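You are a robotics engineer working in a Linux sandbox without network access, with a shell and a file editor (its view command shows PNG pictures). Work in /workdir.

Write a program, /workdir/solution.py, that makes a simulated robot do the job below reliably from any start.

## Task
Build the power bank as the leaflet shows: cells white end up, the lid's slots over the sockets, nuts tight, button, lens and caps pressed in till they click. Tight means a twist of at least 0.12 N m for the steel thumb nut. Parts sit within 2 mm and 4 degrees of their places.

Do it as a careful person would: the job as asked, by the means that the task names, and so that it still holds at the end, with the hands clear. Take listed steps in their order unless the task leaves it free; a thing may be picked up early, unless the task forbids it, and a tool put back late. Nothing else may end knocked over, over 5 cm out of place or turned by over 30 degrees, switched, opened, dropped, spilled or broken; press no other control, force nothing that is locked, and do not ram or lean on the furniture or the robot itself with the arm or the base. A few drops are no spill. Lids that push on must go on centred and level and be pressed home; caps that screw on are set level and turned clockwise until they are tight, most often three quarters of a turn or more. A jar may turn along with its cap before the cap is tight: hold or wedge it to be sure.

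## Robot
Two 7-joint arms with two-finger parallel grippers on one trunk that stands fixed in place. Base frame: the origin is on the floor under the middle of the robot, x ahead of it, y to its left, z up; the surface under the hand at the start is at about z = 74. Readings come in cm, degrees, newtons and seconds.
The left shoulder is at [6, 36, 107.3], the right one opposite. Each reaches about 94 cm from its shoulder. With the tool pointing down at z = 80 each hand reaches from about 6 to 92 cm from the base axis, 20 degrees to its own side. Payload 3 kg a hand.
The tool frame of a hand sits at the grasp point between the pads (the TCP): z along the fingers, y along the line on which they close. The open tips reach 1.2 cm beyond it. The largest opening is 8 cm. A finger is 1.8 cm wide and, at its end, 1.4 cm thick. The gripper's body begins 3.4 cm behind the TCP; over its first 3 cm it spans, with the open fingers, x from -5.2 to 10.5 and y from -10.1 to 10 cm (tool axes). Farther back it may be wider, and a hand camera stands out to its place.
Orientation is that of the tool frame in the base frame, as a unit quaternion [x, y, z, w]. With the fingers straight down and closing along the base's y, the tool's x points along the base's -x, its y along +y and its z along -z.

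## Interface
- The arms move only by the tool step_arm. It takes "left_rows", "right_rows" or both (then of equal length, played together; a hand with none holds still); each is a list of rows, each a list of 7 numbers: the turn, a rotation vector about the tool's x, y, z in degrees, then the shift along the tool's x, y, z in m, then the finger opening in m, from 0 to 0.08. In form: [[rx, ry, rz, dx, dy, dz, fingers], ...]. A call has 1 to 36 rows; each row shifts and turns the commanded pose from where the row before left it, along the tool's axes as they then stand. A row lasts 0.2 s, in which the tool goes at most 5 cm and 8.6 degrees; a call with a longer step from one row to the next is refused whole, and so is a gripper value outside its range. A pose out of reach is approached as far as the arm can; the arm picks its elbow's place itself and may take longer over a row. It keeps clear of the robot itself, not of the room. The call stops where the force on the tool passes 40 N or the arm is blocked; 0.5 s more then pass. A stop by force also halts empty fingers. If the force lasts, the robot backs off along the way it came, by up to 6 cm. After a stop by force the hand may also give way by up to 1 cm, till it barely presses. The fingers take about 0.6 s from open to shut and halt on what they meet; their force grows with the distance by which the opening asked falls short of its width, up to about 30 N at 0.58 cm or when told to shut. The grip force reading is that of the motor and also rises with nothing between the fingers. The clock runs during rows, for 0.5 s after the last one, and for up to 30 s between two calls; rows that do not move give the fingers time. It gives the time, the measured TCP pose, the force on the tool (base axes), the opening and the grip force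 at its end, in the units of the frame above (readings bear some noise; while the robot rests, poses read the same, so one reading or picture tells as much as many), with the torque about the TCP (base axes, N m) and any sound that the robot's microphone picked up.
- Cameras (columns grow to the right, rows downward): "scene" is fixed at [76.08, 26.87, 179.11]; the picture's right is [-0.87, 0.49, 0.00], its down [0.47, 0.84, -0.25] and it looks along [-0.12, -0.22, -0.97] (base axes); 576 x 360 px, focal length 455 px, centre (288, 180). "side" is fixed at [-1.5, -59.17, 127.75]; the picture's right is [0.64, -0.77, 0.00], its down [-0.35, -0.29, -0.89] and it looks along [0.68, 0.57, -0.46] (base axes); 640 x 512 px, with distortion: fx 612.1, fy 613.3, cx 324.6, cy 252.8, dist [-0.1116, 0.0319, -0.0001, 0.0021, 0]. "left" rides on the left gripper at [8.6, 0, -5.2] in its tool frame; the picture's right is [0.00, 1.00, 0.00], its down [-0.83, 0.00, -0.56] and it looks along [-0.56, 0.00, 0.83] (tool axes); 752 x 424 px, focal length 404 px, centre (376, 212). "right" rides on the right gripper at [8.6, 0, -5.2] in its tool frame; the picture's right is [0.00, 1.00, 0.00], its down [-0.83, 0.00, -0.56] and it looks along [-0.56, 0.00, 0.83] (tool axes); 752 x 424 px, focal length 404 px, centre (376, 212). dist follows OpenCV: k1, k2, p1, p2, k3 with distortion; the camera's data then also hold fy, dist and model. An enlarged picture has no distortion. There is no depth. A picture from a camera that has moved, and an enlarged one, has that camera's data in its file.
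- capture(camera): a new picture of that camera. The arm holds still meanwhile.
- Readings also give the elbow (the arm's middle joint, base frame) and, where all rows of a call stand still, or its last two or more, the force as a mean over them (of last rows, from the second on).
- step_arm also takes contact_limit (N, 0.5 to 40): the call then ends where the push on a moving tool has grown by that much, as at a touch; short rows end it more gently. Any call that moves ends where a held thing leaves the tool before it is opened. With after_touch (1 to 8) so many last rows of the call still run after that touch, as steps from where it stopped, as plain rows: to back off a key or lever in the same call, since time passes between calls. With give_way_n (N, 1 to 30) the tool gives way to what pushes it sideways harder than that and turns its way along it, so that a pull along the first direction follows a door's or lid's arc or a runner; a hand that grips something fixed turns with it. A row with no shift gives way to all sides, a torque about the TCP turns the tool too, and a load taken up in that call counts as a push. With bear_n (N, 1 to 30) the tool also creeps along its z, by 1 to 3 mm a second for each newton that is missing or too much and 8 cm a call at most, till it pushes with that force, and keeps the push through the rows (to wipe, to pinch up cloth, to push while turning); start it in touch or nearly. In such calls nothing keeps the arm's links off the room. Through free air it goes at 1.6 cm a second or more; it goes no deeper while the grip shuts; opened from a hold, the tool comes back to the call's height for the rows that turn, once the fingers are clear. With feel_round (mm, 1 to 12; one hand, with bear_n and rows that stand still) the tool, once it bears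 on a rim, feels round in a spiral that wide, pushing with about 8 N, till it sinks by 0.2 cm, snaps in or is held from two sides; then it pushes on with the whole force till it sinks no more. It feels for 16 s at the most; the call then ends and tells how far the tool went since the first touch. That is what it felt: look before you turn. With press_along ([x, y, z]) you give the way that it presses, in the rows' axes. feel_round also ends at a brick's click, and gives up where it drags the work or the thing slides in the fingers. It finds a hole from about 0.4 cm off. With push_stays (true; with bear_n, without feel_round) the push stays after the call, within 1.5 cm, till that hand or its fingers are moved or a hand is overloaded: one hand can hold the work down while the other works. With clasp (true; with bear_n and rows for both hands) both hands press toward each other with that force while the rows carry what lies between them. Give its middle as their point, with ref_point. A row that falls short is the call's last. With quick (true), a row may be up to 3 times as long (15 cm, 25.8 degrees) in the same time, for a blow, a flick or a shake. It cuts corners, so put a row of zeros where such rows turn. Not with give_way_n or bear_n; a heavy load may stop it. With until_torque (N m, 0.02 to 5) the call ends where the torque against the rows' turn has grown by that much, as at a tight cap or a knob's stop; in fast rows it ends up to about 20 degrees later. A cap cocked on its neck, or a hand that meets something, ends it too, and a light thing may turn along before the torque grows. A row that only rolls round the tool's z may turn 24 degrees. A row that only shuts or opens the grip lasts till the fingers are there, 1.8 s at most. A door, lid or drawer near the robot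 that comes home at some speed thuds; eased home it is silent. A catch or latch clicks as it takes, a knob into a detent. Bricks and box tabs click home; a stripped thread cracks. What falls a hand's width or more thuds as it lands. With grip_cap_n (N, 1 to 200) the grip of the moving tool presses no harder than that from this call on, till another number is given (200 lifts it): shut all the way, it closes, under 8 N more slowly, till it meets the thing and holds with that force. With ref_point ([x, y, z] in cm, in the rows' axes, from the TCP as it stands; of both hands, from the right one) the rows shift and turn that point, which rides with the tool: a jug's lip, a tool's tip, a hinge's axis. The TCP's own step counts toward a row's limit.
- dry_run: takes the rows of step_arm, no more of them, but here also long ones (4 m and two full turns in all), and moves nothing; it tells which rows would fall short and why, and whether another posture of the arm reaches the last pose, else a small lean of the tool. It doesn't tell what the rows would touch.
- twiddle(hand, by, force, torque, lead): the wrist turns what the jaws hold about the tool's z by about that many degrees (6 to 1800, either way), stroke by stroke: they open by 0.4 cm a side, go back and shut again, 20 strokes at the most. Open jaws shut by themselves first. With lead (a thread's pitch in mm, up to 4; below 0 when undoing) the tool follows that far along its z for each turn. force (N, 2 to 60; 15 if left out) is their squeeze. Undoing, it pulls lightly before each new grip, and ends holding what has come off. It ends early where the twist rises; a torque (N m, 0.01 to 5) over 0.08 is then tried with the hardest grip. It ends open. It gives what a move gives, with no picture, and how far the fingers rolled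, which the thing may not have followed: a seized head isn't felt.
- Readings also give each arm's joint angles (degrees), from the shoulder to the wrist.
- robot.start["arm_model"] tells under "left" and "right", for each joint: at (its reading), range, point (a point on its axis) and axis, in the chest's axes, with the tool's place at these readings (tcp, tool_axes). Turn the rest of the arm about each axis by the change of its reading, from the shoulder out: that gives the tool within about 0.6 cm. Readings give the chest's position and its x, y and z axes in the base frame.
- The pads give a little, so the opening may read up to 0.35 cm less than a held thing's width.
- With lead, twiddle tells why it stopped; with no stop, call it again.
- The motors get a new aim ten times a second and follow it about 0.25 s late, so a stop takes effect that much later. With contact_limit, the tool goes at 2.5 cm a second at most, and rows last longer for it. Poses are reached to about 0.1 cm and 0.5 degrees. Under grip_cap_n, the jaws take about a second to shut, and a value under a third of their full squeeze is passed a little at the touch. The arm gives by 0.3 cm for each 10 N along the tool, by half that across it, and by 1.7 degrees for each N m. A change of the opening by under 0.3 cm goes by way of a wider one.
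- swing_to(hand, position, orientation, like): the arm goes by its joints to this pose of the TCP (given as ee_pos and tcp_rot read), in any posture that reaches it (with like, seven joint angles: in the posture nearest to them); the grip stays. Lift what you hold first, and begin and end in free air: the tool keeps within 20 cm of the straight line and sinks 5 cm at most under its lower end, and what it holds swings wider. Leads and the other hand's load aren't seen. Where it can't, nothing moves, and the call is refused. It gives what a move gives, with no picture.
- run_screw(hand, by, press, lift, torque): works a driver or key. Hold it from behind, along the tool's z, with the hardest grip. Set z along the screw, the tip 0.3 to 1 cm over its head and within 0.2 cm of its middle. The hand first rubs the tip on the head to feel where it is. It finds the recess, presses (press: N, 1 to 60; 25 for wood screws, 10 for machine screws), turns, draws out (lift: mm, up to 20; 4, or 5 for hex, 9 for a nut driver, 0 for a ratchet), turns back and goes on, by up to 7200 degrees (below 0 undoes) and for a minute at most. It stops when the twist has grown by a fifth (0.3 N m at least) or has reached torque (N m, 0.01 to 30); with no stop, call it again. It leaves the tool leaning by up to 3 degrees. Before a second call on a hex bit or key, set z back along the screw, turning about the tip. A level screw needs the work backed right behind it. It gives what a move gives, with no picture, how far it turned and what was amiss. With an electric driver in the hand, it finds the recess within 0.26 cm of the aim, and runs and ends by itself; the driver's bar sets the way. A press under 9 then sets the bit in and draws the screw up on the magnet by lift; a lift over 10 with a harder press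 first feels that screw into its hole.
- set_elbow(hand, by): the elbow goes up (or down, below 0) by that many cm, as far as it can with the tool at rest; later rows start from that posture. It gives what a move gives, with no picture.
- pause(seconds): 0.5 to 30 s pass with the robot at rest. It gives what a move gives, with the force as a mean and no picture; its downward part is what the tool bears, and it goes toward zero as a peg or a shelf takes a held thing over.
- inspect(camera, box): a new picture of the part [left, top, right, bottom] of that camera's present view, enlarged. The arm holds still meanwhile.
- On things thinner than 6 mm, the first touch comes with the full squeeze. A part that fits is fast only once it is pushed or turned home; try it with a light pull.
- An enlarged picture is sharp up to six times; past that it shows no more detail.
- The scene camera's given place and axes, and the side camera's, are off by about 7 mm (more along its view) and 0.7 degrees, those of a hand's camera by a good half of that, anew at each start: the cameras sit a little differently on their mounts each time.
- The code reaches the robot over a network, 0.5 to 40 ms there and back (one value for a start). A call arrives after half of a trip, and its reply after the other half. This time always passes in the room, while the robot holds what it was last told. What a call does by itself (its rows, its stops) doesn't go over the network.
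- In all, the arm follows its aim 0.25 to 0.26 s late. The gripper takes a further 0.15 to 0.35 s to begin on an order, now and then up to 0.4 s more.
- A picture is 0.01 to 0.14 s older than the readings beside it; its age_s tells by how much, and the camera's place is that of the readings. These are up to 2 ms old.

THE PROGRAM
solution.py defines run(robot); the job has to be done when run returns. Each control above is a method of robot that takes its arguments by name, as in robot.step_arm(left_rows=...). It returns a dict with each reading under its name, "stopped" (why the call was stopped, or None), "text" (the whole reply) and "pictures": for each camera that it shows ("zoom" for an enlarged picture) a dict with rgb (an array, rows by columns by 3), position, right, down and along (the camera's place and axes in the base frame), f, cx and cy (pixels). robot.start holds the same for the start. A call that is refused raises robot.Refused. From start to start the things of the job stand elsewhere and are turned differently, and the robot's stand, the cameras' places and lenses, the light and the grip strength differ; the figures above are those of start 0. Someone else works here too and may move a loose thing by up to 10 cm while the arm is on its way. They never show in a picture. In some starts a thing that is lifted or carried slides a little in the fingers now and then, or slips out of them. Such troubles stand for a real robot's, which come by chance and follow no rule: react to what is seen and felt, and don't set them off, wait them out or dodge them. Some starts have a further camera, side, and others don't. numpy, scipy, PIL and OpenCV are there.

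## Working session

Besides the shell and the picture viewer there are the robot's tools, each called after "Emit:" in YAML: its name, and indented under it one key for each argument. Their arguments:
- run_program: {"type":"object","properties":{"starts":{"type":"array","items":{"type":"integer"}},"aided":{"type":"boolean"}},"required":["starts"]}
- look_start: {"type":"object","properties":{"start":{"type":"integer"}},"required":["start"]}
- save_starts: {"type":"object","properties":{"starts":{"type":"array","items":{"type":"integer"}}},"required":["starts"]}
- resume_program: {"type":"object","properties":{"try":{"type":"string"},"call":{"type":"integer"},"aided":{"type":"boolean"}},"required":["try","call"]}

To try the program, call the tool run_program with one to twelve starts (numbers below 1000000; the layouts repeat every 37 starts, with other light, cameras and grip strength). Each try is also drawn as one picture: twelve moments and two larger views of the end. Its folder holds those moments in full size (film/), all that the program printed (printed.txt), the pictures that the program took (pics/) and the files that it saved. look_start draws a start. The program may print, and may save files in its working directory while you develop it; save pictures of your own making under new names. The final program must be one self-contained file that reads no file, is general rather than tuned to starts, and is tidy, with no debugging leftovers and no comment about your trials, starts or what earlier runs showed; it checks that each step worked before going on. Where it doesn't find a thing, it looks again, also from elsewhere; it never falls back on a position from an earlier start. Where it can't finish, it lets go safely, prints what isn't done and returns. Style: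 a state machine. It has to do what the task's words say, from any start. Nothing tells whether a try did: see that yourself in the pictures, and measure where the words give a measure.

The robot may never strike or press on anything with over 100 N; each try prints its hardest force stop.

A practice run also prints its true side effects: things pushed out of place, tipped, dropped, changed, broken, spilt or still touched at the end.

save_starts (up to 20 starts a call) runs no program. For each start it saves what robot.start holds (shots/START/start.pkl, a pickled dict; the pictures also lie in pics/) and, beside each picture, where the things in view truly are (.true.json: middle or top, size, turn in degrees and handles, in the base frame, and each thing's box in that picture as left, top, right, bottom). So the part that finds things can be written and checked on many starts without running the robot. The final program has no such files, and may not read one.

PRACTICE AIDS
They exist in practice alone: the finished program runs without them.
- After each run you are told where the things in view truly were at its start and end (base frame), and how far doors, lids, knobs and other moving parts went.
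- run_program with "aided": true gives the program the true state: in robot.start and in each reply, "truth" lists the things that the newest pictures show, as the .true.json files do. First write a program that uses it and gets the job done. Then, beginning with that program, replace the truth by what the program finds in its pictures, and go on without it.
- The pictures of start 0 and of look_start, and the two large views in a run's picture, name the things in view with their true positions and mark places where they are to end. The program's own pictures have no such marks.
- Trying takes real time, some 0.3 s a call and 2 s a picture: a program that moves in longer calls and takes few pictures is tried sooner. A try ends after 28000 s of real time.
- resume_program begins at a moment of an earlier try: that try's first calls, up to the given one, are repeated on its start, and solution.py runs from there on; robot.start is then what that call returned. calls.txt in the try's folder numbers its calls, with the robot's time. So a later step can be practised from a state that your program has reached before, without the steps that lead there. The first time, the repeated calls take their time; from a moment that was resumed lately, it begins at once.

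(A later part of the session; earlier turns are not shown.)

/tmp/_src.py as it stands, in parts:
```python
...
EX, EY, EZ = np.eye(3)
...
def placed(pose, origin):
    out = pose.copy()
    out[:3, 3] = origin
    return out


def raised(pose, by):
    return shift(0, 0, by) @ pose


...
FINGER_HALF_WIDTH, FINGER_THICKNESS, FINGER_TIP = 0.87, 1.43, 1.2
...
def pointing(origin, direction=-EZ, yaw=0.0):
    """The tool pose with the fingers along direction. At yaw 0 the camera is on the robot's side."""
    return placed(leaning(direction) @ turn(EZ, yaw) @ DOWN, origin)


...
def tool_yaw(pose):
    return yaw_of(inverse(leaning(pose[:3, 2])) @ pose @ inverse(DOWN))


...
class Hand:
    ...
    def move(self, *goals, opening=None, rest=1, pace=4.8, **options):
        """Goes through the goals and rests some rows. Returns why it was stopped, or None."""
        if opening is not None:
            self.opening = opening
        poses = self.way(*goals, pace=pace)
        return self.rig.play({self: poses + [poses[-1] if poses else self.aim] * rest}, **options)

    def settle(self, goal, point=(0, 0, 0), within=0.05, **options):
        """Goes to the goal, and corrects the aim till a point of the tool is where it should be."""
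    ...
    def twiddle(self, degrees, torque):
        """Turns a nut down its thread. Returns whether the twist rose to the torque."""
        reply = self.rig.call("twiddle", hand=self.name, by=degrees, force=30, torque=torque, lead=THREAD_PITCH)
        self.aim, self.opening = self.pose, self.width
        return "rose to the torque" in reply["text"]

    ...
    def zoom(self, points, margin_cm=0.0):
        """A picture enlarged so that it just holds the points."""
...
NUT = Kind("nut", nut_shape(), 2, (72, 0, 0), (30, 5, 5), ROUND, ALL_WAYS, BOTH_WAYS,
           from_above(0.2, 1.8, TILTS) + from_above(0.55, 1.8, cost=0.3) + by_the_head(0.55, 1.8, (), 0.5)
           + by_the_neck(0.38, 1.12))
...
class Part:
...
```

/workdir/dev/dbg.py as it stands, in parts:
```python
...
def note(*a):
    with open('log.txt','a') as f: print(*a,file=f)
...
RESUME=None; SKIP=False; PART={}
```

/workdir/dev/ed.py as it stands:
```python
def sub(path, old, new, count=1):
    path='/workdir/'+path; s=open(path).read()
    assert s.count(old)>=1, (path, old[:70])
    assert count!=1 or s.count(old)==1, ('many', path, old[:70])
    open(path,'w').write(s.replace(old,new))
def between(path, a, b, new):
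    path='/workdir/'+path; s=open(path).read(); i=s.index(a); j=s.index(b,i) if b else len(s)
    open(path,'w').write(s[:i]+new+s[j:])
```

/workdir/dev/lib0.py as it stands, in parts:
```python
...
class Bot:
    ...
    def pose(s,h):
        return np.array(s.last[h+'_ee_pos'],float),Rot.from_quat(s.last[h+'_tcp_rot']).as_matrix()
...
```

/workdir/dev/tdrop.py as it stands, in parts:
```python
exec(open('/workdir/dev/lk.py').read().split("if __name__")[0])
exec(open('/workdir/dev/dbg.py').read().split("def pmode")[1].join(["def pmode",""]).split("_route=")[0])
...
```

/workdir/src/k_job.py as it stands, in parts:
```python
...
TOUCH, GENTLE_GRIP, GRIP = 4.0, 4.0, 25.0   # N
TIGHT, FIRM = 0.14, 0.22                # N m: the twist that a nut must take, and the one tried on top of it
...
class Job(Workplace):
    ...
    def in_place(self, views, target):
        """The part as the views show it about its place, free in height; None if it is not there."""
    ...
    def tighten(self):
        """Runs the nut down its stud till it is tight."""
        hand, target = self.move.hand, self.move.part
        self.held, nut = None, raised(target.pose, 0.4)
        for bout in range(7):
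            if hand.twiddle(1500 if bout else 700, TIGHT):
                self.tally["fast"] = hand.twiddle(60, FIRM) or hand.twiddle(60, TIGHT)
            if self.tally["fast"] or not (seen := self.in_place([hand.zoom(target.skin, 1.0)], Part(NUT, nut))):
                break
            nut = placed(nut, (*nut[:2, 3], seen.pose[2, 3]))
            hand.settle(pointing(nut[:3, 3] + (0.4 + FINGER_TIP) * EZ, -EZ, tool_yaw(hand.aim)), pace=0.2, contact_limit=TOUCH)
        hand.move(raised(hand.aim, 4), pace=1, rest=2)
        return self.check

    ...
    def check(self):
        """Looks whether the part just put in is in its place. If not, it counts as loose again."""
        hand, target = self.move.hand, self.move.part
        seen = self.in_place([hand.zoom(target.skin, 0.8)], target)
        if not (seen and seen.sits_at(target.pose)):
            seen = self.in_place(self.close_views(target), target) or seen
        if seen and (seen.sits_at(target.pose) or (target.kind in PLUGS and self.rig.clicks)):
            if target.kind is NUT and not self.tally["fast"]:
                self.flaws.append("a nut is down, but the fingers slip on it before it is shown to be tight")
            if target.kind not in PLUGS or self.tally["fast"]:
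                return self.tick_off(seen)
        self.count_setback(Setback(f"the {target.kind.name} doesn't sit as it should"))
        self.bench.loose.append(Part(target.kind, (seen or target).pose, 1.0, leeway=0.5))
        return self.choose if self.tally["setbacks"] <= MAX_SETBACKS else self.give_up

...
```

```bash
cd /workdir && export OMP_NUM_THREADS=1 && python3 - <<'EOF'
import sys
sys.path.insert(0,'/workdir/dev')
from ed import *
sub('src/k_job.py',
'''        self.held, nut = None, raised(target.pose, 0.4)
        for bout in range(7):
            if hand.twiddle(1500 if bout else 700, TIGHT):
                self.tally["fast"] = hand.twiddle(60, FIRM) or hand.twiddle(60, TIGHT)
            if self.tally["fast"] or not (seen := self.in_place([hand.zoom(target.skin, 1.0)], Part(NUT, nut))):
                break
            nut = placed(nut, (*nut[:2, 3], seen.pose[2, 3]))
            hand.settle(pointing(nut[:3, 3] + (0.4 + FINGER_TIP) * EZ, -EZ, tool_yaw(hand.aim)), pace=0.2, contact_limit=TOUCH)
        hand.move(raised(hand.aim, 4), pace=1, rest=2)
''',
'''        self.held, self.tally["fast"] = None, False
        for bout in range(7):
            if hand.twiddle(1500 if bout else 700, TIGHT):
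                self.tally["fast"] = hand.twiddle(60, FIRM) or hand.twiddle(60, TIGHT)
            if hand.width < NUT.size:       # the fingers have shut on something else, or on nothing
                self.tally["fast"] = False
                hand.move(opening=NUT.size + 1, rest=3)
                break
            if self.tally["fast"]:
                break
            thread_left = max(0.3 - 0.2 * bout, 0)
            tips = target.pose[:3, 3] + (thread_left + 0.4) * EZ
            hand.settle(pointing(tips + FINGER_TIP * EZ, -EZ, tool_yaw(hand.aim)), pace=0.2, contact_limit=TOUCH)
        hand.move(raised(hand.aim, 4), pace=1, rest=2)
''')
sub('src/k_job.py',
'''            if target.kind is NUT and not self.tally["fast"]:
                self.flaws.append("a nut is down, but the fingers slip on it before it is shown to be tight")
''',
'''            if target.kind is NUT and not self.tally["fast"]:
                if self.tally["returns"] < 3:
                    return self.go_back
                self.flaws.append("a nut is down, but has not taken the twist that shows it to be tight")
''')
EOF
grep -n -B2 -A22 "def seat" src/i_plan.py; grep -h -o -E "twid .* w[0-9.]+ " runs/0[45]*/log.txt | grep -o -E "w[0-9.]+" | sort | uniq -c; grep -h " twid " runs/0*/log.txt | sed -e 's/.*} //' | sed -e 's/[0-9.]\+/N/g' | sort | uniq -c | sort -rn
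```

```text
157-                   for hand in self.rig.hands)
158-
159:    def seat(self, hand, hold, target=None):
160-        if not self.step or not hold.seats:
161-            return None
162-        poses = [self.place @ t for t in self.kind.turns] if target is None else [target.pose]
163-        drop = self.step.drop + (0 if hold in self.kind.holds else 0.25)     # a hold as it turned out gets some leeway
164-        return cheapest(self.at("carry", self.site(None), hand, hold, None, pose, None, drop) for pose in poses)
165-
166-    @cached_property
167-    def relief(self):
168-        return table_relief(self.things)
169-
170-    @cached_property
171-    def free_site(self):
172-        """The middle of the widest bare patch of table that both hands reach, and its surroundings."""
173-        relief, spots = self.relief, np.array(list(itertools.product(range(40, 66), range(-26, 22))), float)
174-        column, row = np.round((spots - relief.corner) / relief.pitch).astype(int).T
175-        low, tall = (cv2.distanceTransform(np.uint8(relief.widened[0] < height), cv2.DIST_L2, 5)[row, column] * relief.pitch
176-                     for height in (0.1, 3.5))
177-        room = 2 * np.minimum(low, 4.5 + self.kind.size / 2) + np.minimum(tall, 14)
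178-        spot = spots[np.argmax(room - 0.1 * np.linalg.norm(spots - (52, -4), axis=1))]
179-        return spot, Site(self.things, spot)
180-
181-    def put_down(self, held, rest):
      1 w2.66
      1 w2.67
      5 w2.68
      4 w2.69
      5 w2.7
      3 w2.71
      4 w2.72
      1 w2.73
      1 w2.74
      8 w2.75
     16 w2.76
     39 w2.77
     95 w2.78
     81 w2.79
    159 w2.8
     84 w2.81
     66 w2.82
     27 w2.83
     12 w2.84
      5 w2.85
    348 fingers rolled: N | strokes: N
    267 fingers rolled: N | strokes: N | stopped: the twist at the wrist rose to the torque asked for
      4 stops so far: N, the hardest at N N | fingers rolled: N | strokes: N | stopped: the twist at the wrist rose to the torque asked for
      4 stops so far: N, the hardest at N N | fingers rolled: N | strokes: N
```

```bash
cd /workdir && grep -c "go_back nut" runs/0*/log.txt | grep -v ":0"; grep -n -E "== .* (enter|tighten|check) nut" runs/057_start375/log.txt; cat dev/lg | head -20
```

```text
runs/053_start335/log.txt:1
runs/053_start336/log.txt:1
runs/053_start340/log.txt:1
745:== #681 927s cpu98 enter nut(14)
749:== #684 931s cpu98 tighten nut(14)
761:== #695 1111s cpu98 check nut(14)
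788:== #715 1139s cpu99 enter nut(15)
794:== #720 1146s cpu99 tighten nut(15)
808:== #733 1327s cpu99 check nut(15)
#!/bin/bash
# lg run from to : compact log
awk -v a=$2 -v b=${3:-99999} '{if(match($0,/#[0-9]+/)){n=substr($0,RSTART+1,RLENGTH-1)+0}} n>=a&&n<=b' /workdir/runs/$1/log.txt | sed -E "s/\{.position.*\}//; s/\{.contact_limit.: ([0-9.]+)\}/cl\1/; s/; the commanded pose is now the measured one//; s/ +/ /g; s/\[ /[/g; s/array//; s/stopped in row/@row/; s/ \((left|right) hand\)//" | cut -c1-${W:-210}
```

```bash
cd /workdir && cat > dev/o_nut.py <<'EOF'
CUT=20; RESUME=('runs/057_start373',561)
_tw=Hand.twiddle; COUNT=[0]
def _twiddle(self,degrees,torque):
    COUNT[0]+=1
    if COUNT[0]==1: del JOB.steps[2:]
    if COUNT[0]==3: note('  INJECT: too high'); self.move(raised(self.aim,1.3),pace=.5)
    return _tw(self,degrees,torque)
Hand.twiddle=_twiddle
EOF
dev/mk dev/dbg.py dev/o_nut.py
```

```text
2941 solution.py
```

Emit:
resume_program:
  try: "057_start373"
  call: 561
  aided: false

```text
start 373: the program ran to its end; ended at 1186 s after 77 calls; force stops 0; side effects: none; picture: runs/060_start373/film.png
truly, at the start (base frame, cm): lithium cell middle [48.5, 29.0, 77.2], turned -32.0 degrees; lithium cell middle [50.5, 17.2, 77.6], turned -62.0 degrees; lithium cell middle [49.1, 13.0, 77.6], turned -15.0 degrees; lithium cell middle [47.6, 8.9, 77.6], turned 32.0 degrees; lithium cell middle [80.7, 16.0, 77.2], turned 12.0 degrees; lithium cell middle [81.0, 23.3, 77.2], turned 158.0 degrees; lithium cell middle [53.6, 11.4, 77.6], turned 173.0 degrees; lithium cell middle [62.4, 3.8, 77.2], turned 83.0 degrees; upright charging board middle [76.2, -22.0, 77.4], turned -90.0 degrees; contact bar middle [50.8, -26.1, 74.4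], turned -124.0 degrees; contact bar middle [43.1, -40.0, 74.4], turned 78.0 degrees; socket board middle [67.5, -22.0, 76.7], turned -90.0 degrees; aluminium sleeve middle [79.7, -6.5, 77.9], turned -116.0 degrees; power bank lid middle [74.5, -36.0, 76.5], turned -90.0 degrees; steel thumb nut middle [61.2, -27.4, 76.0], turned 114.0 degrees; steel thumb nut middle [43.4, -31.6, 74.6], turned -12.0 degrees
truly, at the end (base frame, cm): lithium cell middle [70.6, -8.2, 78.3], turned -94.0 degrees; lithium cell middle [70.6, -6.0, 78.3], turned -74.0 degrees; lithium cell middle [67.4, -6.0, 78.3], turned -41.0 degrees; lithium cell middle [67.3, -8.1, 78.3], turned -70.0 degrees; lithium cell middle [67.4, -1.8, 78.3], turned -94.0 degrees; lithium cell middle [70.7, -4.0, 78.3], turned 123.0 degrees; lithium cell middle [67.4, -3.9, 78.3], turned 162.0 degrees; lithium cell middle [70.7, -1.8, 78.3], turned 127.0 degrees; upright charging board middle [69.0, -5.0, 78.1], turned -91.0 degrees; contact bar middle [70.6, -5.0, 81.4], turned -91.0 degrees; contact bar middle [67.4, -5.0, 81.4], turned 89.0 degrees; socket board middle [69.0, -5.0, 82.4], turned -91.0 degrees; aluminium sleeve middle [69.0, -5.0, 79.0], turned -91.0 degrees; power bank lid middle [69.0, -5.0, 83.2], turned -91.0 degrees; steel thumb nut middle [69.1, -1.2, 84.2], turned 94.0 degrees; steel thumb nut middle [68.9, -8.8, 84.2], turned -19.0 degrees
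The power bank is built.
1186s calls 637 cpu 2 MB 150
```

```bash
cd /workdir && cat src/*.py > solution.py && python3 -m py_compile solution.py && md5sum solution.py && mkdir -p backup/c0645 && cp -r src backup/c0645/ && cp solution.py backup/c0645/solution.clean; W=260 dev/lg 060_start373 0 | grep -v "step R[0-9]* .*cl4.0 *$" | head -70
```

```text
0999e75ff10c8fa6c0e48038e91393c7  solution.py
== #561 761s cpu1 tighten nut(14)
 #562 803s twid R0 69.04,-1.29,11.25 err[0.09 -0.07 -0.13] F[-0.2 0. -0.1] w2.78 q42,46,-17,85,16,51,105 {'by': 700, 'force': 30, 'torque': 0.14, 'lead': 0.8} fingers rolled: 700.0 | strokes: 5
 #568 870s twid R0 68.97,-1.32,11.38 err[-0.03 -0.1 -0.1 ] F[0. 0. -0.1] w2.78 q39,46,-13,84,13,51,107 {'by': 1500, 'force': 30, 'torque': 0.14, 'lead': 0.8} fingers rolled: 900.0 | strokes: 6
 INJECT: too high
 #572 874s step R4 68.99,-1.32,12.52 err[-0.01 -0.1 -0.06] F[-0.9 -0.5 -0.5] w2.78 q40,45,-14,84,12,53,108 
 #573 877s twid R0 69.04,-1.28,12.51 err[0.04 -0.06 -0.07] F[-0. -0.1 0. ] w0.0 q40,45,-14,84,12,53,108 {'by': 1500, 'force': 30, 'torque': 0.14, 'lead': 0.8} fingers rolled: 0.0 | strokes: 0 | stopped: the jaws are shut, and hold nothing
 #574 878s step R3 69.04,-1.28,12.51 err[0. 0. 0.] F[-0.1 -0.2 -0.1] w2.82 q40,45,-14,84,12,53,108 
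 #575 880s step R6 68.98,-1.29,16.53 err[-0.06 -0.01 0.02] F[-0.1 0.1 0. ] w2.82 q40,41,-14,84,11,57,109 
== #575 880s cpu1 check nut(14)
 look#576 place nut score 0.92 moved [-0.04 0.01 0.1 0.2 0.01 0. ]
== #576 880s cpu1 go_back nut(14)
 #577 881s step R1 69.02,-1.38,18.81 err[-0.02 -0.1 0.1 ] F[-0.4 -0.1 -0.5] w2.82 q40,40,-15,83,11,59,109 
 #578 885s swin R0 42.04,-47.99,34.02 err[-27. -46.71 15.31] F[-0.1 -0.3 0.7] w2.82 q-18,-30,0,147,0,63,-18 
 #580 887s step R5 42.04,-47.97,34.01 err[0.04 0.03 0.01] F[-0.1 0. 0. ] w2.82 q-18,-30,0,147,0,63,-18 
 #581 889s swin L0 60.70,13.91,23.43 err[18.7 -34.09 -10.57] F[-0.2 -0.4 0.2] w3.26 q21,13,1,116,0,51,-30 
 #583 891s step L8 69.04,-1.50,15.51 err[0.04 -0.28 0.03] F[0.6 -0.8 -0.1] w3.26 q26,44,6,79,-6,57,-41 
 #584 895s step L18 68.90,-1.20,11.43 err[-0.1 0.02 -0.05] F[0.1 -0.5 -0. ] w3.26 q26,47,6,80,-6,53,-41 cl4.0 
 #585 896s step L2 69.08,-1.26,11.48 err[0.08 -0.04 0. ] F[-0.3 0.1 0.6] w3.26 q26,48,6,80,-6,53,-41 cl4.0 
 #586 897s step L2 69.03,-1.15,11.45 err[0.03 0.07 -0.03] F[0.5 0.8 -0.1] w3.26 q26,47,6,80,-6,53,-41 cl4.0 
 #587 898s step L2 68.94,-1.21,11.48 err[-0.06 0.01 0. ] F[-0.6 -0.5 -0.8] w3.26 q26,47,6,80,-6,53,-41 cl4.0 
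 #588 899s step L2 69.01,-1.15,11.48 err[0.01 0.07 0. ] F[-0.5 0.5 0.5] w3.26 q26,47,6,80,-6,53,-41 cl4.0 
== #588 899s cpu1 tighten nut(14)
 #589 948s twid L0 68.94,-1.16,11.32 err[-0.06 0.06 -0.16] F[0.1 0.3 0.1] w2.82 q25,48,8,80,-7,54,-24 {'by': 700, 'force': 30, 'torque': 0.14, 'lead': 0.8} fingers rolled: 549.0 | strokes: 6 | stopped: the twist at the wrist rose to the torque asked for
 #590 960s twid L0 68.98,-1.16,11.33 err[0.04 0. 0.01] F[-0. 0.2 0.3] w2.82 q22,48,11,80,-10,54,-39 {'by': 60, 'force': 30, 'torque': 0.22, 'lead': 0.8} fingers rolled: 2.0 | strokes: 2 | stopped: the twist at the wrist rose to the torque asked for
 #591 962s step L6 68.97,-1.03,15.24 err[-0.01 0.13 -0.09] F[-0.1 -0.1 -0.1] w2.82 q22,44,11,80,-10,57,-40 
== #591 962s cpu1 check nut(14)
 look#592 place nut score 0.99 moved [-0. -0. -0.02 0.25 0.08 0. ]
== #592 962s cpu1 choose nut(15)
== #592 962s cpu1 plan nut(15)
 route ('nut', '+z', ([43.42, -31.55, 74.64])) pickRt0y45o3.20^0.00c0.0 > carryRt0y75o3.20^0.00c0.0
== #592 962s cpu1 pick nut(15)
 #593 963s step L1 68.87,-1.10,19.00 err[-0.11 0.06 -0.09] F[-0.3 0.7 -0.7] w2.82 q22,42,12,79,-9,61,-40 
 #594 966s swin L0 42.00,48.04,33.93 err[-26.98 49.2 14.84] F[0.5 0. -0.4] w2.82 q-18,-30,-1,147,0,63,-18 
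 #596 968s step L5 41.99,48.03,34.00 err[-0.01 0.03 0. ] F[0.1 0.1 -0.1] w2.82 q-18,-30,-1,147,0,63,-18 
 #597 969s swin R0 43.45,-31.55,18.73 err[1.45 16.45 -15.27] F[0.2 -0.1 0.5] w2.82 q7,-15,0,159,0,36,-38 
 #599 971s step R6 43.30,-31.64,10.17 err[-0.12 -0.09 -0.03] F[0.1 0.2 -0.4] w3.19 q7,1,0,161,0,18,-38 
 look#600 hover nut score 0.98 moved [0.02 -0.03 -0.01 -0. -0. -0. ]
 #601 972s step R3 43.38,-31.60,10.16 err[-0.06 -0.03 -0.04] F[0. -0.1 0.2] w3.19 q7,1,0,160,0,18,-38 
 #605 981s step R1 43.43,-31.59,1.37 err[-0.01 -0.02 -0.01] F[0.1 0. 0.1] w1.77 q7,20,0,157,0,3,-38 {'grip_cap_n': 4.0} 
 #606 982s step R1 43.43,-31.59,1.37 err[-0.01 -0.02 -0.01] F[-0.2 0. 0.1] w1.71 q7,20,0,157,0,3,-38 {'grip_cap_n': 25.0} 
 #607 983s step R3 43.44,-31.62,2.64 err[-0. -0.05 0.06] F[0.4 -0.1 -0.7] w1.71 q7,18,0,158,0,5,-38 
 #608 985s step R4 43.44,-31.82,10.15 err[-0. -0.25 -0.05] F[0.7 -1.4 -0.3] w1.71 q6,1,0,160,0,18,-39 
== #608 985s cpu2 plan nut(15)
 route ('nut', '+z', ([69. , -8.82, 84.22])) carryRt0y75o3.20^0.00c0.0
== #608 985s cpu2 carry nut(15)
 #609 986s step R3 43.49,-31.60,18.59 err[0.05 -0.03 -0.05] F[-0.3 -0.9 -0.1] w1.71 q6,-14,0,159,0,35,-38 
 #610 987s swin R0 56.21,-20.24,18.70 err[12.77 11.33 0.06] F[0.4 0.1 1. ] w1.71 q17,8,0,131,0,40,-42 
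 #612 990s step R10 69.20,-8.90,12.99 err[0.21 -0.06 0.08] F[-0.2 -0.4 -0.4] w1.71 q20,38,4,94,-4,48,-50 
 look#613 hand nut score 0.96 moved [0. -0.01 -0.05 0.09 -0.02 -0. ]
 as thought 0.96 
== #613 990s cpu2 enter nut(15)
 #617 995s step R9 68.94,-8.85,11.45 err[-0.05 -0.01 0.74] F[0. -1.2 0.6] w1.71 q20,39,4,95,-4,46,-50 cl4.0 @row 6: TOUCH
== #617 995s cpu2 tighten nut(15)
 #618 1036s twid R0 68.96,-8.87,11.32 err[0.02 -0.02 -0.13] F[-0.2 0.2 -0. ] w2.85 q38,41,-18,95,15,47,100 {'by': 700, 'force': 30, 'torque': 0.14, 'lead': 0.8} fingers rolled: 700.0 | strokes: 5
 #624 1103s twid R0 68.96,-8.83,11.47 err[-0.04 -0.01 -0. ] F[-0.2 0.1 0. ] w2.84 q37,40,-16,95,14,47,111 {'by': 1500, 'force': 30, 'torque': 0.14, 'lead': 0.8} fingers rolled: 910.0 | strokes: 6
 #630 1164s twid R0 69.01,-8.87,11.23 err[0.01 -0.05 -0.04] F[-0. -0.1 0. ] w2.77 q6,41,20,94,-18,48,-64 {'by': 1500, 'force': 30, 'torque': 0.14, 'lead': 0.8} fingers rolled: 569.0 | strokes: 6 | stopped: the twist at the wrist rose to the torque asked for
 #631 1179s twid R0 68.90,-8.84,11.21 err[-0.11 0.03 -0.02] F[0.1 0. 0.1] w2.77 q13,40,12,95,-10,46,-22 {'by': 60, 'force': 30, 'torque': 0.22, 'lead': 0.8} fingers rolled: 30.0 | strokes: 2 | stopped: the twist at the wrist rose to the torque asked for
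 #632 1181s step R6 68.98,-8.85,15.31 err[0.08 -0.01 0.1 ] F[-0.5 -0.2 0.3] w2.77 q12,36,13,94,-10,50,-23 
== #632 1181s cpu2 check nut(15)
 look#633 place nut score 0.99 moved [-0.07 -0.01 -0.03 -0.16 0.14 0. ]
== #633 1181s cpu2 choose (20)
== #633 1181s cpu2 finish (20)
 #634 1182s step R1 68.95,-8.84,18.95 err[0.05 0. -0.13] F[0.4 1. -1.6] w2.77 q12,33,13,94,-9,54,-23 
 #635 1185s swin R0 41.99,-48.03,34.06 err[-26.91 -39.19 14.98] F[-0.3 0.6 -0.1] w2.77 q-17,-30,-1,147,0,63,-18 
 #637 1186s step R5 42.00,-48.03,34.01 err[0. -0.03 0.01] F[-0.1 -0.1 0.1] w2.77 q-17,-30,-1,147,0,63,-18 
== #637 1186s cpu2 report (20)
```

Emit:
run_program:
  starts: [391,398,399,400,401,402,403,404]
  aided: false

```text
start 391: the program ran to its end; ended at 1773 s after 1030 calls; force stops 0; side effects: none; picture: runs/061_start391/film.png
truly, at the start (base frame, cm): lithium cell middle [82.5, 27.6, 77.2], turned 16.0 degrees; lithium cell middle [55.0, 10.8, 77.2], turned -149.0 degrees; lithium cell middle [71.9, 10.2, 77.6], turned 17.0 degrees; lithium cell middle [64.1, 3.9, 77.2], turned -100.0 degrees; lithium cell middle [89.8, 8.0, 77.2], turned -69.0 degrees; lithium cell middle [75.6, 15.6, 77.6], turned 158.0 degrees; lithium cell middle [76.6, 11.3, 77.6], turned -155.0 degrees; lithium cell middle [90.7, -11.9, 77.2], turned 59.0 degrees; upright charging board middle [86.2, -27.0, 77.4], turned -90.0 degrees; contact bar middle [57.4, -31.0, 74.4], turned -162.0 degrees; contact bar middle [53.3, -13.9, 74.4], turned -7.0 degrees; socket board middle [77.5, -27.0, 76.7], turned -90.0 degrees; aluminium sleeve middle [64.7, -13.9, 77.9], turned 84.0 degrees; power bank lid middle [84.5, -41.0, 76.5], turned -90.0 degrees; steel thumb nut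 middle [84.5, -32.4, 76.0], turned 176.0 degrees; steel thumb nut middle [81.3, -53.7, 74.6], turned 165.0 degrees
truly, at the end (base frame, cm): lithium cell middle [80.6, -11.0, 78.3], turned -12.0 degrees; lithium cell middle [80.7, -6.9, 78.3], turned 106.0 degrees; lithium cell middle [80.7, -9.0, 78.3], turned 64.0 degrees; lithium cell middle [80.6, -13.2, 78.3], turned -145.0 degrees; lithium cell middle [77.4, -9.0, 78.3], turned -175.0 degrees; lithium cell middle [77.4, -13.2, 78.3], turned 55.0 degrees; lithium cell middle [77.4, -6.8, 78.3], turned 176.0 degrees; lithium cell middle [77.4, -11.1, 78.3], turned -61.0 degrees; upright charging board middle [78.9, -10.0, 78.1], turned -90.0 degrees; contact bar middle [80.6, -10.0, 81.4], turned -91.0 degrees; contact bar middle [77.4, -10.0, 81.4], turned -90.0 degrees; socket board middle [79.0, -10.0, 82.4], turned -90.0 degrees; aluminium sleeve middle [79.0, -10.0, 79.0], turned 89.0 degrees; power bank lid middle [79.0, -10.0, 83.2], turned -91.0 degrees; steel thumb nut middle [79.0, -13.8, 84.2], turned -160.0 degrees; steel thumb nut middle [79.0, -6.2, 84.2], turned 163.0 degrees
Setback: the right hand didn't get hold of the lens.
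The power bank is built.

start 398: the program ran to its end; ended at 1635 s after 915 calls; force stops 0; side effects: none; picture: runs/061_start398/film.png
truly, at the start (base frame, cm): lithium cell middle [62.1, 23.0, 77.2], turned -171.0 degrees; lithium cell middle [46.1, 15.5, 77.6], turned -13.0 degrees; lithium cell middle [48.3, 11.7, 77.6], turned 34.0 degrees; lithium cell middle [51.2, -6.3, 77.2], turned 117.0 degrees; lithium cell middle [72.5, 23.7, 77.2], turned -7.0 degrees; lithium cell middle [50.3, 17.9, 77.6], turned 175.0 degrees; lithium cell middle [52.5, 14.1, 77.6], turned -138.0 degrees; lithium cell middle [57.7, -3.0, 77.2], turned 12.0 degrees; upright charging board middle [79.7, -22.1, 77.4], turned -88.0 degrees; contact bar middle [40.5, -29.6, 74.4], turned -105.0 degrees; contact bar middle [79.9, -7.5, 74.4], turned -64.0 degrees; socket board middle [71.1, -22.4, 76.7], turned -88.0 degrees; aluminium sleeve middle [70.6, 12.1, 77.9], turned 111.0 degrees; power bank lid middle [78.5, -36.2, 76.5], turned -88.0 degrees; steel thumb nut middle [61.6, 4.8, 74.6], turned -32.0 degrees; steel thumb nut middle [62.2, -8.4, 74.6], turned 30.0 degrees
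truly, at the end (base frame, cm): lithium cell middle [70.7, -1.9, 78.3], turned -141.0 degrees; lithium cell middle [67.4, -6.1, 78.3], turned -9.0 degrees; lithium cell middle [67.4, -8.2, 78.3], turned -56.0 degrees; lithium cell middle [70.7, -4.0, 78.3], turned 131.0 degrees; lithium cell middle [67.4, -4.0, 78.3], turned 161.0 degrees; lithium cell middle [67.4, -1.9, 78.3], turned 147.0 degrees; lithium cell middle [70.7, -8.2, 78.3], turned -33.0 degrees; upright charging board middle [69.0, -5.0, 78.1], turned -90.0 degrees; contact bar middle [67.4, -5.0, 81.4], turned -90.0 degrees; contact bar middle [70.7, -5.0, 81.4], turned -90.0 degrees; socket board middle [69.0, -5.0, 82.4], turned -90.0 degrees; aluminium sleeve middle [69.0, -5.0, 79.0], turned 90.0 degrees; power bank lid middle [69.0, -5.0, 83.2], turned -90.0 degrees; steel thumb nut middle [69.0, -1.2, 84.2], turned -67.0 degrees; steel thumb nut middle [69.0, -8.8, 84.2], turned 68.0 degrees; power button middle [70.7, -3.7, 83.7], turned 27.0 degrees
Setback: the right hand didn't get hold of the cap.
The power bank is built.

start 399: the program ran to its end; ended at 1485 s after 812 calls; force stops 0; side effects: none; picture: runs/061_start399/film.png
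truly, at the start (base frame, cm): lithium cell middle [46.6, 36.6, 77.2], turned 89.0 degrees; lithium cell middle [66.2, 28.5, 77.6], turned -52.0 degrees; lithium cell middle [65.5, 24.1, 77.6], turned -5.0 degrees; lithium cell middle [59.1, 17.7, 77.2], turned 138.0 degrees; lithium cell middle [59.4, 38.8, 77.2], turned 72.0 degrees; lithium cell middle [71.0, 27.7, 77.6], turned 136.0 degrees; lithium cell middle [70.3, 23.4, 77.6], turned -177.0 degrees; lithium cell middle [57.5, 1.6, 77.2], turned -111.0 degrees; upright charging board middle [76.2, -12.0, 77.4], turned -90.0 degrees; contact bar middle [46.5, -14.5, 74.4], turned 170.0 degrees; contact bar middle [59.0, -13.7, 75.8], turned 45.0 degrees; socket board middle [67.5, -12.0, 76.7], turned -90.0 degrees; aluminium sleeve middle [91.6, 30.9, 77.9], turned 157.0 degrees; power bank lid middle [74.5, -26.0, 76.5], turned -90.0 degrees; steel thumb nut middle [61.9, 4.0, 74.6], turned -132.0 degrees; steel thumb nut middle [46.0, -37.8, 74.6], turned 68.0 degrees
truly, at the end (base frame, cm): lithium cell middle [70.7, 8.1, 78.3], turned 103.0 degrees; lithium cell middle [67.4, 8.2, 78.3], turned 2.0 degrees; lithium cell middle [67.4, 6.1, 78.3], turned -26.0 degrees; lithium cell middle [70.7, 6.1, 78.3], turned 108.0 degrees; lithium cell middle [70.6, 1.8, 78.3], turned 121.0 degrees; lithium cell middle [67.4, 4.0, 78.3], turned 115.0 degrees; lithium cell middle [67.4, 1.9, 78.3], turned -138.0 degrees; lithium cell middle [70.6, 3.9, 78.3], turned -142.0 degrees; upright charging board middle [69.0, 5.0, 78.1], turned -90.0 degrees; contact bar middle [67.4, 5.0, 81.4], turned -91.0 degrees; contact bar middle [70.7, 5.0, 81.4], turned 90.0 degrees; socket board middle [69.0, 5.0, 82.4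], turned -90.0 degrees; aluminium sleeve middle [69.0, 5.0, 79.0], turned 89.0 degrees; power bank lid middle [69.0, 5.0, 83.2], turned -90.0 degrees; steel thumb nut middle [69.0, 1.2, 84.2], turned 117.0 degrees; steel thumb nut middle [69.0, 8.8, 84.2], turned 52.0 degrees
The power bank is built.

start 400: the program ran to its end; ended at 1377 s after 789 calls; force stops 0; side effects: none; picture: runs/061_start400/film.png
truly, at the start (base frame, cm): lithium cell middle [67.9, 45.6, 77.2], turned 110.0 degrees; lithium cell middle [60.6, 30.2, 77.6], turned -43.0 degrees; lithium cell middle [60.6, 25.8, 77.6], turned 4.0 degrees; lithium cell middle [53.0, 11.8, 77.2], turned -12.0 degrees; lithium cell middle [76.5, 31.7, 77.2], turned 88.0 degrees; lithium cell middle [65.4, 30.2, 77.6], turned 145.0 degrees; lithium cell middle [65.4, 25.8, 77.6], turned -168.0 degrees; lithium cell middle [64.2, 14.3, 77.2], turned -138.0 degrees; upright charging board middle [76.2, -12.0, 77.4], turned -90.0 degrees; contact bar middle [57.3, -16.6, 75.8], turned -156.0 degrees; contact bar middle [89.5, -18.9, 74.4], turned -130.0 degrees; socket board middle [67.5, -12.0, 76.7], turned -90.0 degrees; aluminium sleeve middle [79.7, 16.6, 77.9], turned -99.0 degrees; power bank lid middle [74.5, -26.0, 76.5], turned -90.0 degrees; steel thumb nut middle [60.1, -1.5, 74.6], turned -113.0 degrees; steel thumb nut middle [52.4, 3.0, 74.6], turned -126.0 degrees
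truly, at the end (base frame, cm): lithium cell middle [70.7, 6.0, 78.3], turned 50.0 degrees; lithium cell middle [67.4, 4.0, 78.3], turned -76.0 degrees; lithium cell middle [67.4, 8.1, 78.3], turned 64.0 degrees; lithium cell middle [70.6, 1.8, 78.3], turned -73.0 degrees; lithium cell middle [70.7, 8.1, 78.3], turned 103.0 degrees; lithium cell middle [67.4, 6.1, 78.3], turned 115.0 degrees; lithium cell middle [67.3, 1.9, 78.3], turned -124.0 degrees; lithium cell middle [70.6, 3.9, 78.3], turned -169.0 degrees; upright charging board middle [69.1, 5.0, 78.1], turned -91.0 degrees; contact bar middle [70.7, 4.9, 81.4], turned -91.0 degrees; contact bar middle [67.4, 5.0, 81.4], turned -91.0 degrees; socket board middle [69.0, 5.0, 82.4], turned -91.0 degrees; aluminium sleeve middle [69.0, 5.0, 79.0], turned -91.0 degrees; power bank lid middle [69.0, 5.0, 83.2], turned -91.0 degrees; steel thumb nut middle [69.0, 1.2, 84.2], turned -128.0 degrees; steel thumb nut middle [69.0, 8.8, 84.2], turned -156.0 degrees
The power bank is built.

start 401: the program ran to its end; ended at 1672 s after 905 calls; force stops 0; side effects: none; picture: runs/061_start401/film.png
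truly, at the start (base frame, cm): lithium cell middle [51.2, 9.4, 77.2], turned -27.0 degrees; lithium cell middle [63.1, 19.7, 77.6], turned -35.0 degrees; lithium cell middle [63.7, 15.3, 77.6], turned 12.0 degrees; lithium cell middle [64.4, 11.0, 77.6], turned 59.0 degrees; lithium cell middle [70.4, 26.3, 77.2], turned -162.0 degrees; lithium cell middle [67.8, 20.4, 77.6], turned 153.0 degrees; lithium cell middle [68.5, 16.0, 77.6], turned -160.0 degrees; lithium cell middle [71.7, 1.3, 77.2], turned -132.0 degrees; upright charging board middle [76.2, -27.0, 77.4], turned -90.0 degrees; contact bar middle [59.4, -48.5, 75.7], turned 29.0 degrees; contact bar middle [79.6, -2.4, 74.4], turned 77.0 degrees; socket board middle [67.5, -27.0, 76.7], turned -90.0 degrees; aluminium sleeve middle [85.7, 18.1, 77.9], turned 137.0 degrees; power bank lid middle [74.5, -41.0, 76.5], turned -90.0 degrees; steel thumb nut middle [73.1, -29.6, 76.0], turned -71.0 degrees; steel thumb nut middle [54.5, -37.7, 74.9], turned -86.0 degrees
truly, at the end (base frame, cm): lithium cell middle [70.6, -13.2, 78.3], turned -87.0 degrees; lithium cell middle [67.4, -11.1, 78.3], turned -56.0 degrees; lithium cell middle [70.6, -11.1, 78.3], turned 34.0 degrees; lithium cell middle [70.7, -9.0, 78.3], turned 65.0 degrees; lithium cell middle [67.4, -6.9, 78.3], turned -101.0 degrees; lithium cell middle [67.4, -13.2, 78.3], turned -169.0 degrees; lithium cell middle [67.4, -9.0, 78.3], turned -168.0 degrees; lithium cell middle [70.7, -6.9, 78.3], turned -102.0 degrees; upright charging board middle [69.0, -10.0, 78.1], turned -90.0 degrees; contact bar middle [67.4, -10.0, 81.4], turned 90.0 degrees; contact bar middle [70.6, -10.0, 81.4], turned 90.0 degrees; socket board middle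 [69.0, -10.0, 82.4], turned -90.0 degrees; aluminium sleeve middle [69.0, -10.0, 79.0], turned 90.0 degrees; power bank lid middle [69.0, -10.1, 83.2], turned -90.0 degrees; steel thumb nut middle [69.0, -6.2, 84.2], turned -77.0 degrees; steel thumb nut middle [69.0, -13.8, 84.2], turned -143.0 degrees
The power bank is built.

start 402: the program ran to its end; ended at 2105 s after 1282 calls; force stops 0; side effects: none; picture: runs/061_start402/film.png
truly, at the start (base frame, cm): lithium cell middle [45.8, 17.4, 77.2], turned 51.0 degrees; lithium cell middle [61.4, 20.9, 77.6], turned -42.0 degrees; lithium cell middle [54.8, 16.4, 77.2], turned 145.0 degrees; lithium cell middle [45.7, -4.3, 77.2], turned -141.0 degrees; lithium cell middle [55.0, 24.8, 77.2], turned -56.0 degrees; lithium cell middle [66.2, 20.9, 77.6], turned 146.0 degrees; lithium cell middle [66.2, 16.5, 77.6], turned -167.0 degrees; lithium cell middle [78.0, 3.9, 77.2], turned -134.0 degrees; upright charging board middle [76.2, -22.0, 77.4], turned -90.0 degrees; contact bar middle [78.8, -4.9, 74.4], turned 35.0 degrees; contact bar middle [57.1, -53.3, 74.4], turned -162.0 degrees; socket board middle [67.5, -22.0, 76.7], turned -90.0 degrees; aluminium sleeve middle [78.9, 22.6, 77.9], turned 105.0 degrees; power bank lid middle [74.5, -36.0, 76.5], turned -90.0 degrees; steel thumb nut middle [53.2, -14.5, 74.6], turned 140.0 degrees; steel thumb nut middle [76.5, -47.4, 74.6], turned 43.0 degrees
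truly, at the end (base frame, cm): lithium cell middle [70.6, -3.9, 78.3], turned 52.0 degrees; lithium cell middle [67.3, -1.9, 78.3], turned 18.0 degrees; lithium cell middle [70.6, -8.1, 78.3], turned 85.0 degrees; lithium cell middle [67.4, -6.0, 78.3], turned 148.0 degrees; lithium cell middle [70.7, -1.8, 78.3], turned -25.0 degrees; lithium cell middle [70.6, -6.0, 78.3], turned 117.0 degrees; lithium cell middle [67.4, -8.2, 78.3], turned -118.0 degrees; lithium cell middle [67.3, -4.0, 78.3], turned -179.0 degrees; upright charging board middle [68.9, -5.0, 78.1], turned -90.0 degrees; contact bar middle [67.4, -5.0, 81.4], turned -89.0 degrees; contact bar middle [70.6, -5.0, 81.4], turned -90.0 degrees; socket board middle [69.0, -5.0, 82.4], turned -90.0 degrees; aluminium sleeve middle [69.0, -5.0, 79.0], turned 90.0 degrees; power bank lid middle [69.0, -5.0, 83.2], turned -90.0 degrees; steel thumb nut middle [69.0, -1.2, 84.2], turned 120.0 degrees; steel thumb nut middle [69.0, -8.8, 84.2], turned 52.0 degrees
Setback: the right hand was stopped on its way: stopped in row 5 (right hand): the held thing left the tool; the commanded pose is now the measured one.
Setback: the sleeve is not where it was seen.
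Setback: the right hand was stopped on its way: stopped in row 18 (right hand): the held thing left the tool; the commanded pose is now the measured one.
Setback: the left hand was stopped on its way: stopped in row 12 (left hand): the held thing left the tool; the commanded pose is now the measured one.
The power bank is built.

start 403: the program ran to its end; ended at 1412 s after 759 calls; force stops 0; side effects: none; picture: runs/061_start403/film.png
truly, at the start (base frame, cm): lithium cell middle [45.1, 25.5, 77.2], turned 84.0 degrees; lithium cell middle [52.7, 18.5, 77.2], turned 20.0 degrees; lithium cell middle [59.6, 13.2, 77.6], turned 6.0 degrees; lithium cell middle [59.7, 8.8, 77.6], turned 53.0 degrees; lithium cell middle [76.8, 17.9, 77.2], turned -79.0 degrees; lithium cell middle [74.3, 6.5, 77.2], turned -83.0 degrees; lithium cell middle [64.4, 13.3, 77.6], turned -166.0 degrees; lithium cell middle [53.7, -5.1, 77.2], turned 57.0 degrees; upright charging board middle [81.3, -26.8, 77.4], turned -96.0 degrees; contact bar middle [71.3, -50.4, 75.2], turned 109.0 degrees; contact bar middle [41.3, -26.1, 74.4], turned -71.0 degrees; socket board middle [72.7, -26.0, 76.7], turned -96.0 degrees; aluminium sleeve middle [83.8, 27.6, 77.9], turned 34.0 degrees; power bank lid middle [78.2, -40.6, 76.5], turned -96.0 degrees; steel thumb nut middle [78.3, -8.8, 74.6], turned 35.0 degrees; steel thumb nut middle [60.0, -9.6, 74.6], turned -55.0 degrees
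truly, at the end (base frame, cm): lithium cell middle [70.7, -6.1, 78.3], turned 69.0 degrees; lithium cell middle [70.6, -3.9, 78.3], turned 20.0 degrees; lithium cell middle [67.3, -3.9, 78.3], turned -11.0 degrees; lithium cell middle [67.4, -8.2, 78.3], turned -38.0 degrees; lithium cell middle [70.6, -1.9, 78.3], turned -64.0 degrees; lithium cell middle [67.3, -1.9, 78.3], turned -9.0 degrees; lithium cell middle [67.4, -6.1, 78.3], turned -169.0 degrees; lithium cell middle [70.7, -8.1, 78.3], turned 12.0 degrees; upright charging board middle [68.9, -5.0, 78.1], turned -90.0 degrees; contact bar middle [67.4, -5.0, 81.4], turned 90.0 degrees; contact bar middle [70.6, -5.0, 81.4], turned -90.0 degrees; socket board middle [69.0, -5.0, 82.4], turned -90.0 degrees; aluminium sleeve middle [69.0, -5.0, 79.0], turned -90.0 degrees; power bank lid middle [68.9, -5.0, 83.2], turned -90.0 degrees; steel thumb nut middle [69.0, -8.8, 84.2], turned -59.0 degrees; steel thumb nut middle [69.0, -1.2, 84.2], turned -56.0 degrees
The power bank is built.

start 404: the program ran to its end; ended at 1469 s after 830 calls; force stops 0; side effects: none; picture: runs/061_start404/film.png
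truly, at the start (base frame, cm): lithium cell middle [55.6, 25.2, 77.2], turned -123.0 degrees; lithium cell middle [56.2, 5.0, 77.2], turned 70.0 degrees; lithium cell middle [59.4, 12.4, 77.2], turned -164.0 degrees; lithium cell middle [54.9, 0.0, 77.2], turned -10.0 degrees; lithium cell middle [74.3, 26.1, 77.2], turned -51.0 degrees; lithium cell middle [76.1, 14.7, 77.2], turned -115.0 degrees; lithium cell middle [71.3, 9.3, 77.6], turned -179.0 degrees; lithium cell middle [56.9, -6.3, 77.2], turned 94.0 degrees; upright charging board middle [80.9, -29.0, 77.4], turned -93.0 degrees; contact bar middle [41.6, -36.3, 74.4], turned -97.0 degrees; contact bar middle [42.7, -17.2, 74.4], turned 105.0 degrees; socket board middle [72.3, -28.6, 76.7], turned -93.0 degrees; aluminium sleeve middle [48.7, 16.1, 77.9], turned 102.0 degrees; power bank lid middle [78.7, -42.9, 76.5], turned -93.0 degrees; steel thumb nut middle [64.2, -0.8, 74.6], turned 12.0 degrees; steel thumb nut middle [57.6, -55.5, 74.6], turned -45.0 degrees
truly, at the end (base frame, cm): lithium cell middle [67.3, -6.9, 78.3], turned -62.0 degrees; lithium cell middle [70.6, -8.9, 78.3], turned 71.0 degrees; lithium cell middle [70.6, -13.1, 78.3], turned 137.0 degrees; lithium cell middle [70.6, -11.1, 78.3], turned 7.0 degrees; lithium cell middle [67.4, -13.2, 78.3], turned -6.0 degrees; lithium cell middle [67.3, -9.0, 78.3], turned -99.0 degrees; lithium cell middle [67.4, -11.1, 78.3], turned 178.0 degrees; lithium cell middle [70.6, -6.8, 78.3], turned 20.0 degrees; upright charging board middle [68.9, -10.0, 78.1], turned -90.0 degrees; contact bar middle [67.4, -10.0, 81.4], turned -89.0 degrees; contact bar middle [70.6, -10.0, 81.4], turned 91.0 degrees; socket board middle [69.0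, -10.0, 82.4], turned -89.0 degrees; aluminium sleeve middle [69.0, -10.0, 79.0], turned 90.0 degrees; power bank lid middle [69.0, -10.0, 83.2], turned -90.0 degrees; steel thumb nut middle [69.0, -13.8, 84.2], turned -128.0 degrees; steel thumb nut middle [69.0, -6.2, 84.2], turned -37.0 degrees
Setback: the right hand didn't get hold of the nut.
The power bank is built.
```

```bash
cd /workdir && export OMP_NUM_THREADS=1 && cat /tmp/fin.py && python3 /tmp/fin.py 061 cells; python3 /tmp/fin.py 061 end; for d in runs/061_*; do echo $d $(grep -c twiddle $d/calls.txt); done
```

```text
exec(open('/workdir/dev/dv.py').read())
import json
mode=sys.argv[2]; ims=[]
for r in sorted(glob.glob(f'/workdir/runs/{sys.argv[1]}_*')):
    if len(sys.argv)>3 and r[-3:] not in sys.argv[3].split(','): continue
    js=sorted(glob.glob(r+'/pics/*_zoom.json'),key=lambda p:int(os.path.basename(p).split('_')[0])); D={j:json.load(open(j)) for j in js}
    def proj(j,P):
        d=D[j]; q=np.atleast_2d(P)-d['position']; z=np.maximum(q@d['along'],1e-3); return np.c_[d['cx']+d['f']*(q@d['right'])/z,d['cy']+d['f']*(q@d['down'])/z]
    def off(j,P): return np.linalg.norm(proj(j,P)[0]-(376,212))
    bank=min(([x,y] for x in(64,69,74,79) for y in(-15,-10,-5,0,5,10)),key=lambda b:off(js[-1],(b[0]-1.7,b[1]-1.3,83.7)))
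    base=flat(*bank,74,-90)
    if mode=='cells':
        def count(j):
            px=proj(j,apply(base,[np.add(s.place,(0,0,6.5)) for s in STEPS[:8]])); ins=((px>0)&(px<(752,424))).all(1)
            if ins.sum()<6 or distance(D[j]['position'],(*bank,81.6))>22: return 0
            im=cv2.imread(j[:-4]+'png').astype(int); g=(im[...,1]>im[...,2]*1.4)&(im[...,1]>im[...,0]*1.2)
            k=D[j]['f']/distance(D[j]['position'],(*bank,81.6)); n=0
            for x,y in px[ins].astype(int):
                a,b=int(1.0*k),int(.3*k); n+=g[max(y-a,0):y+a,max(x-a,0):x+a].mean()>.15 and g[max(y-b,0):y+b,max(x-b,0):x+b].mean()<.3
            return n
        def full(j):
            px=proj(j,apply(base,[np.add(s.place,(0,0,6.5)) for s in STEPS[:8]])); return ((px>-15)&(px<(767,439))).all()
        def red(j):
            im=cv2.imread(j[:-4]+'png').astype(int); return (im[...,2]>im[...,1]*2.0).mean()
        pick=[max(js,key=lambda j:(lambda c:c and c+3*full(j)-6*(red(j)>.03))(count(j)))]
    else:
        P=[apply(base,np.add(s.place,(0,0,.65))) for s in STEPS[16:]]
        pick=[[j for j in js if distance(D[j]['position'],p)<19 and D[j]['f']>1200 and off(j,p)<170 and off(j,p)==min(off(j,q) for q in P)][-1] for p in P]
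    for j in pick:
        im=cv2.imread(j[:-4]+'png'); im=np.uint8(np.clip(im*min(2.0,215/np.percentile(im,98)),0,255))
        if mode!='cells': im=im[:,160:592]
        im=cv2.resize(im,None,fx=.62 if mode=='cells' else .42,fy=.62 if mode=='cells' else .42,interpolation=cv2.INTER_AREA)
        ims.append(label(im,r[-3:]+' '+os.path.basename(j).split('_')[0]))
grid(ims,3 if mode=='cells' else 8,out='/workdir/v/b.png' if mode=='cells' else '/workdir/v/a.png')
runs/061_start391 10
runs/061_start398 8
runs/061_start399 10
runs/061_start400 10
runs/061_start401 8
runs/061_start402 10
runs/061_start403 10
runs/061_start404 8
```

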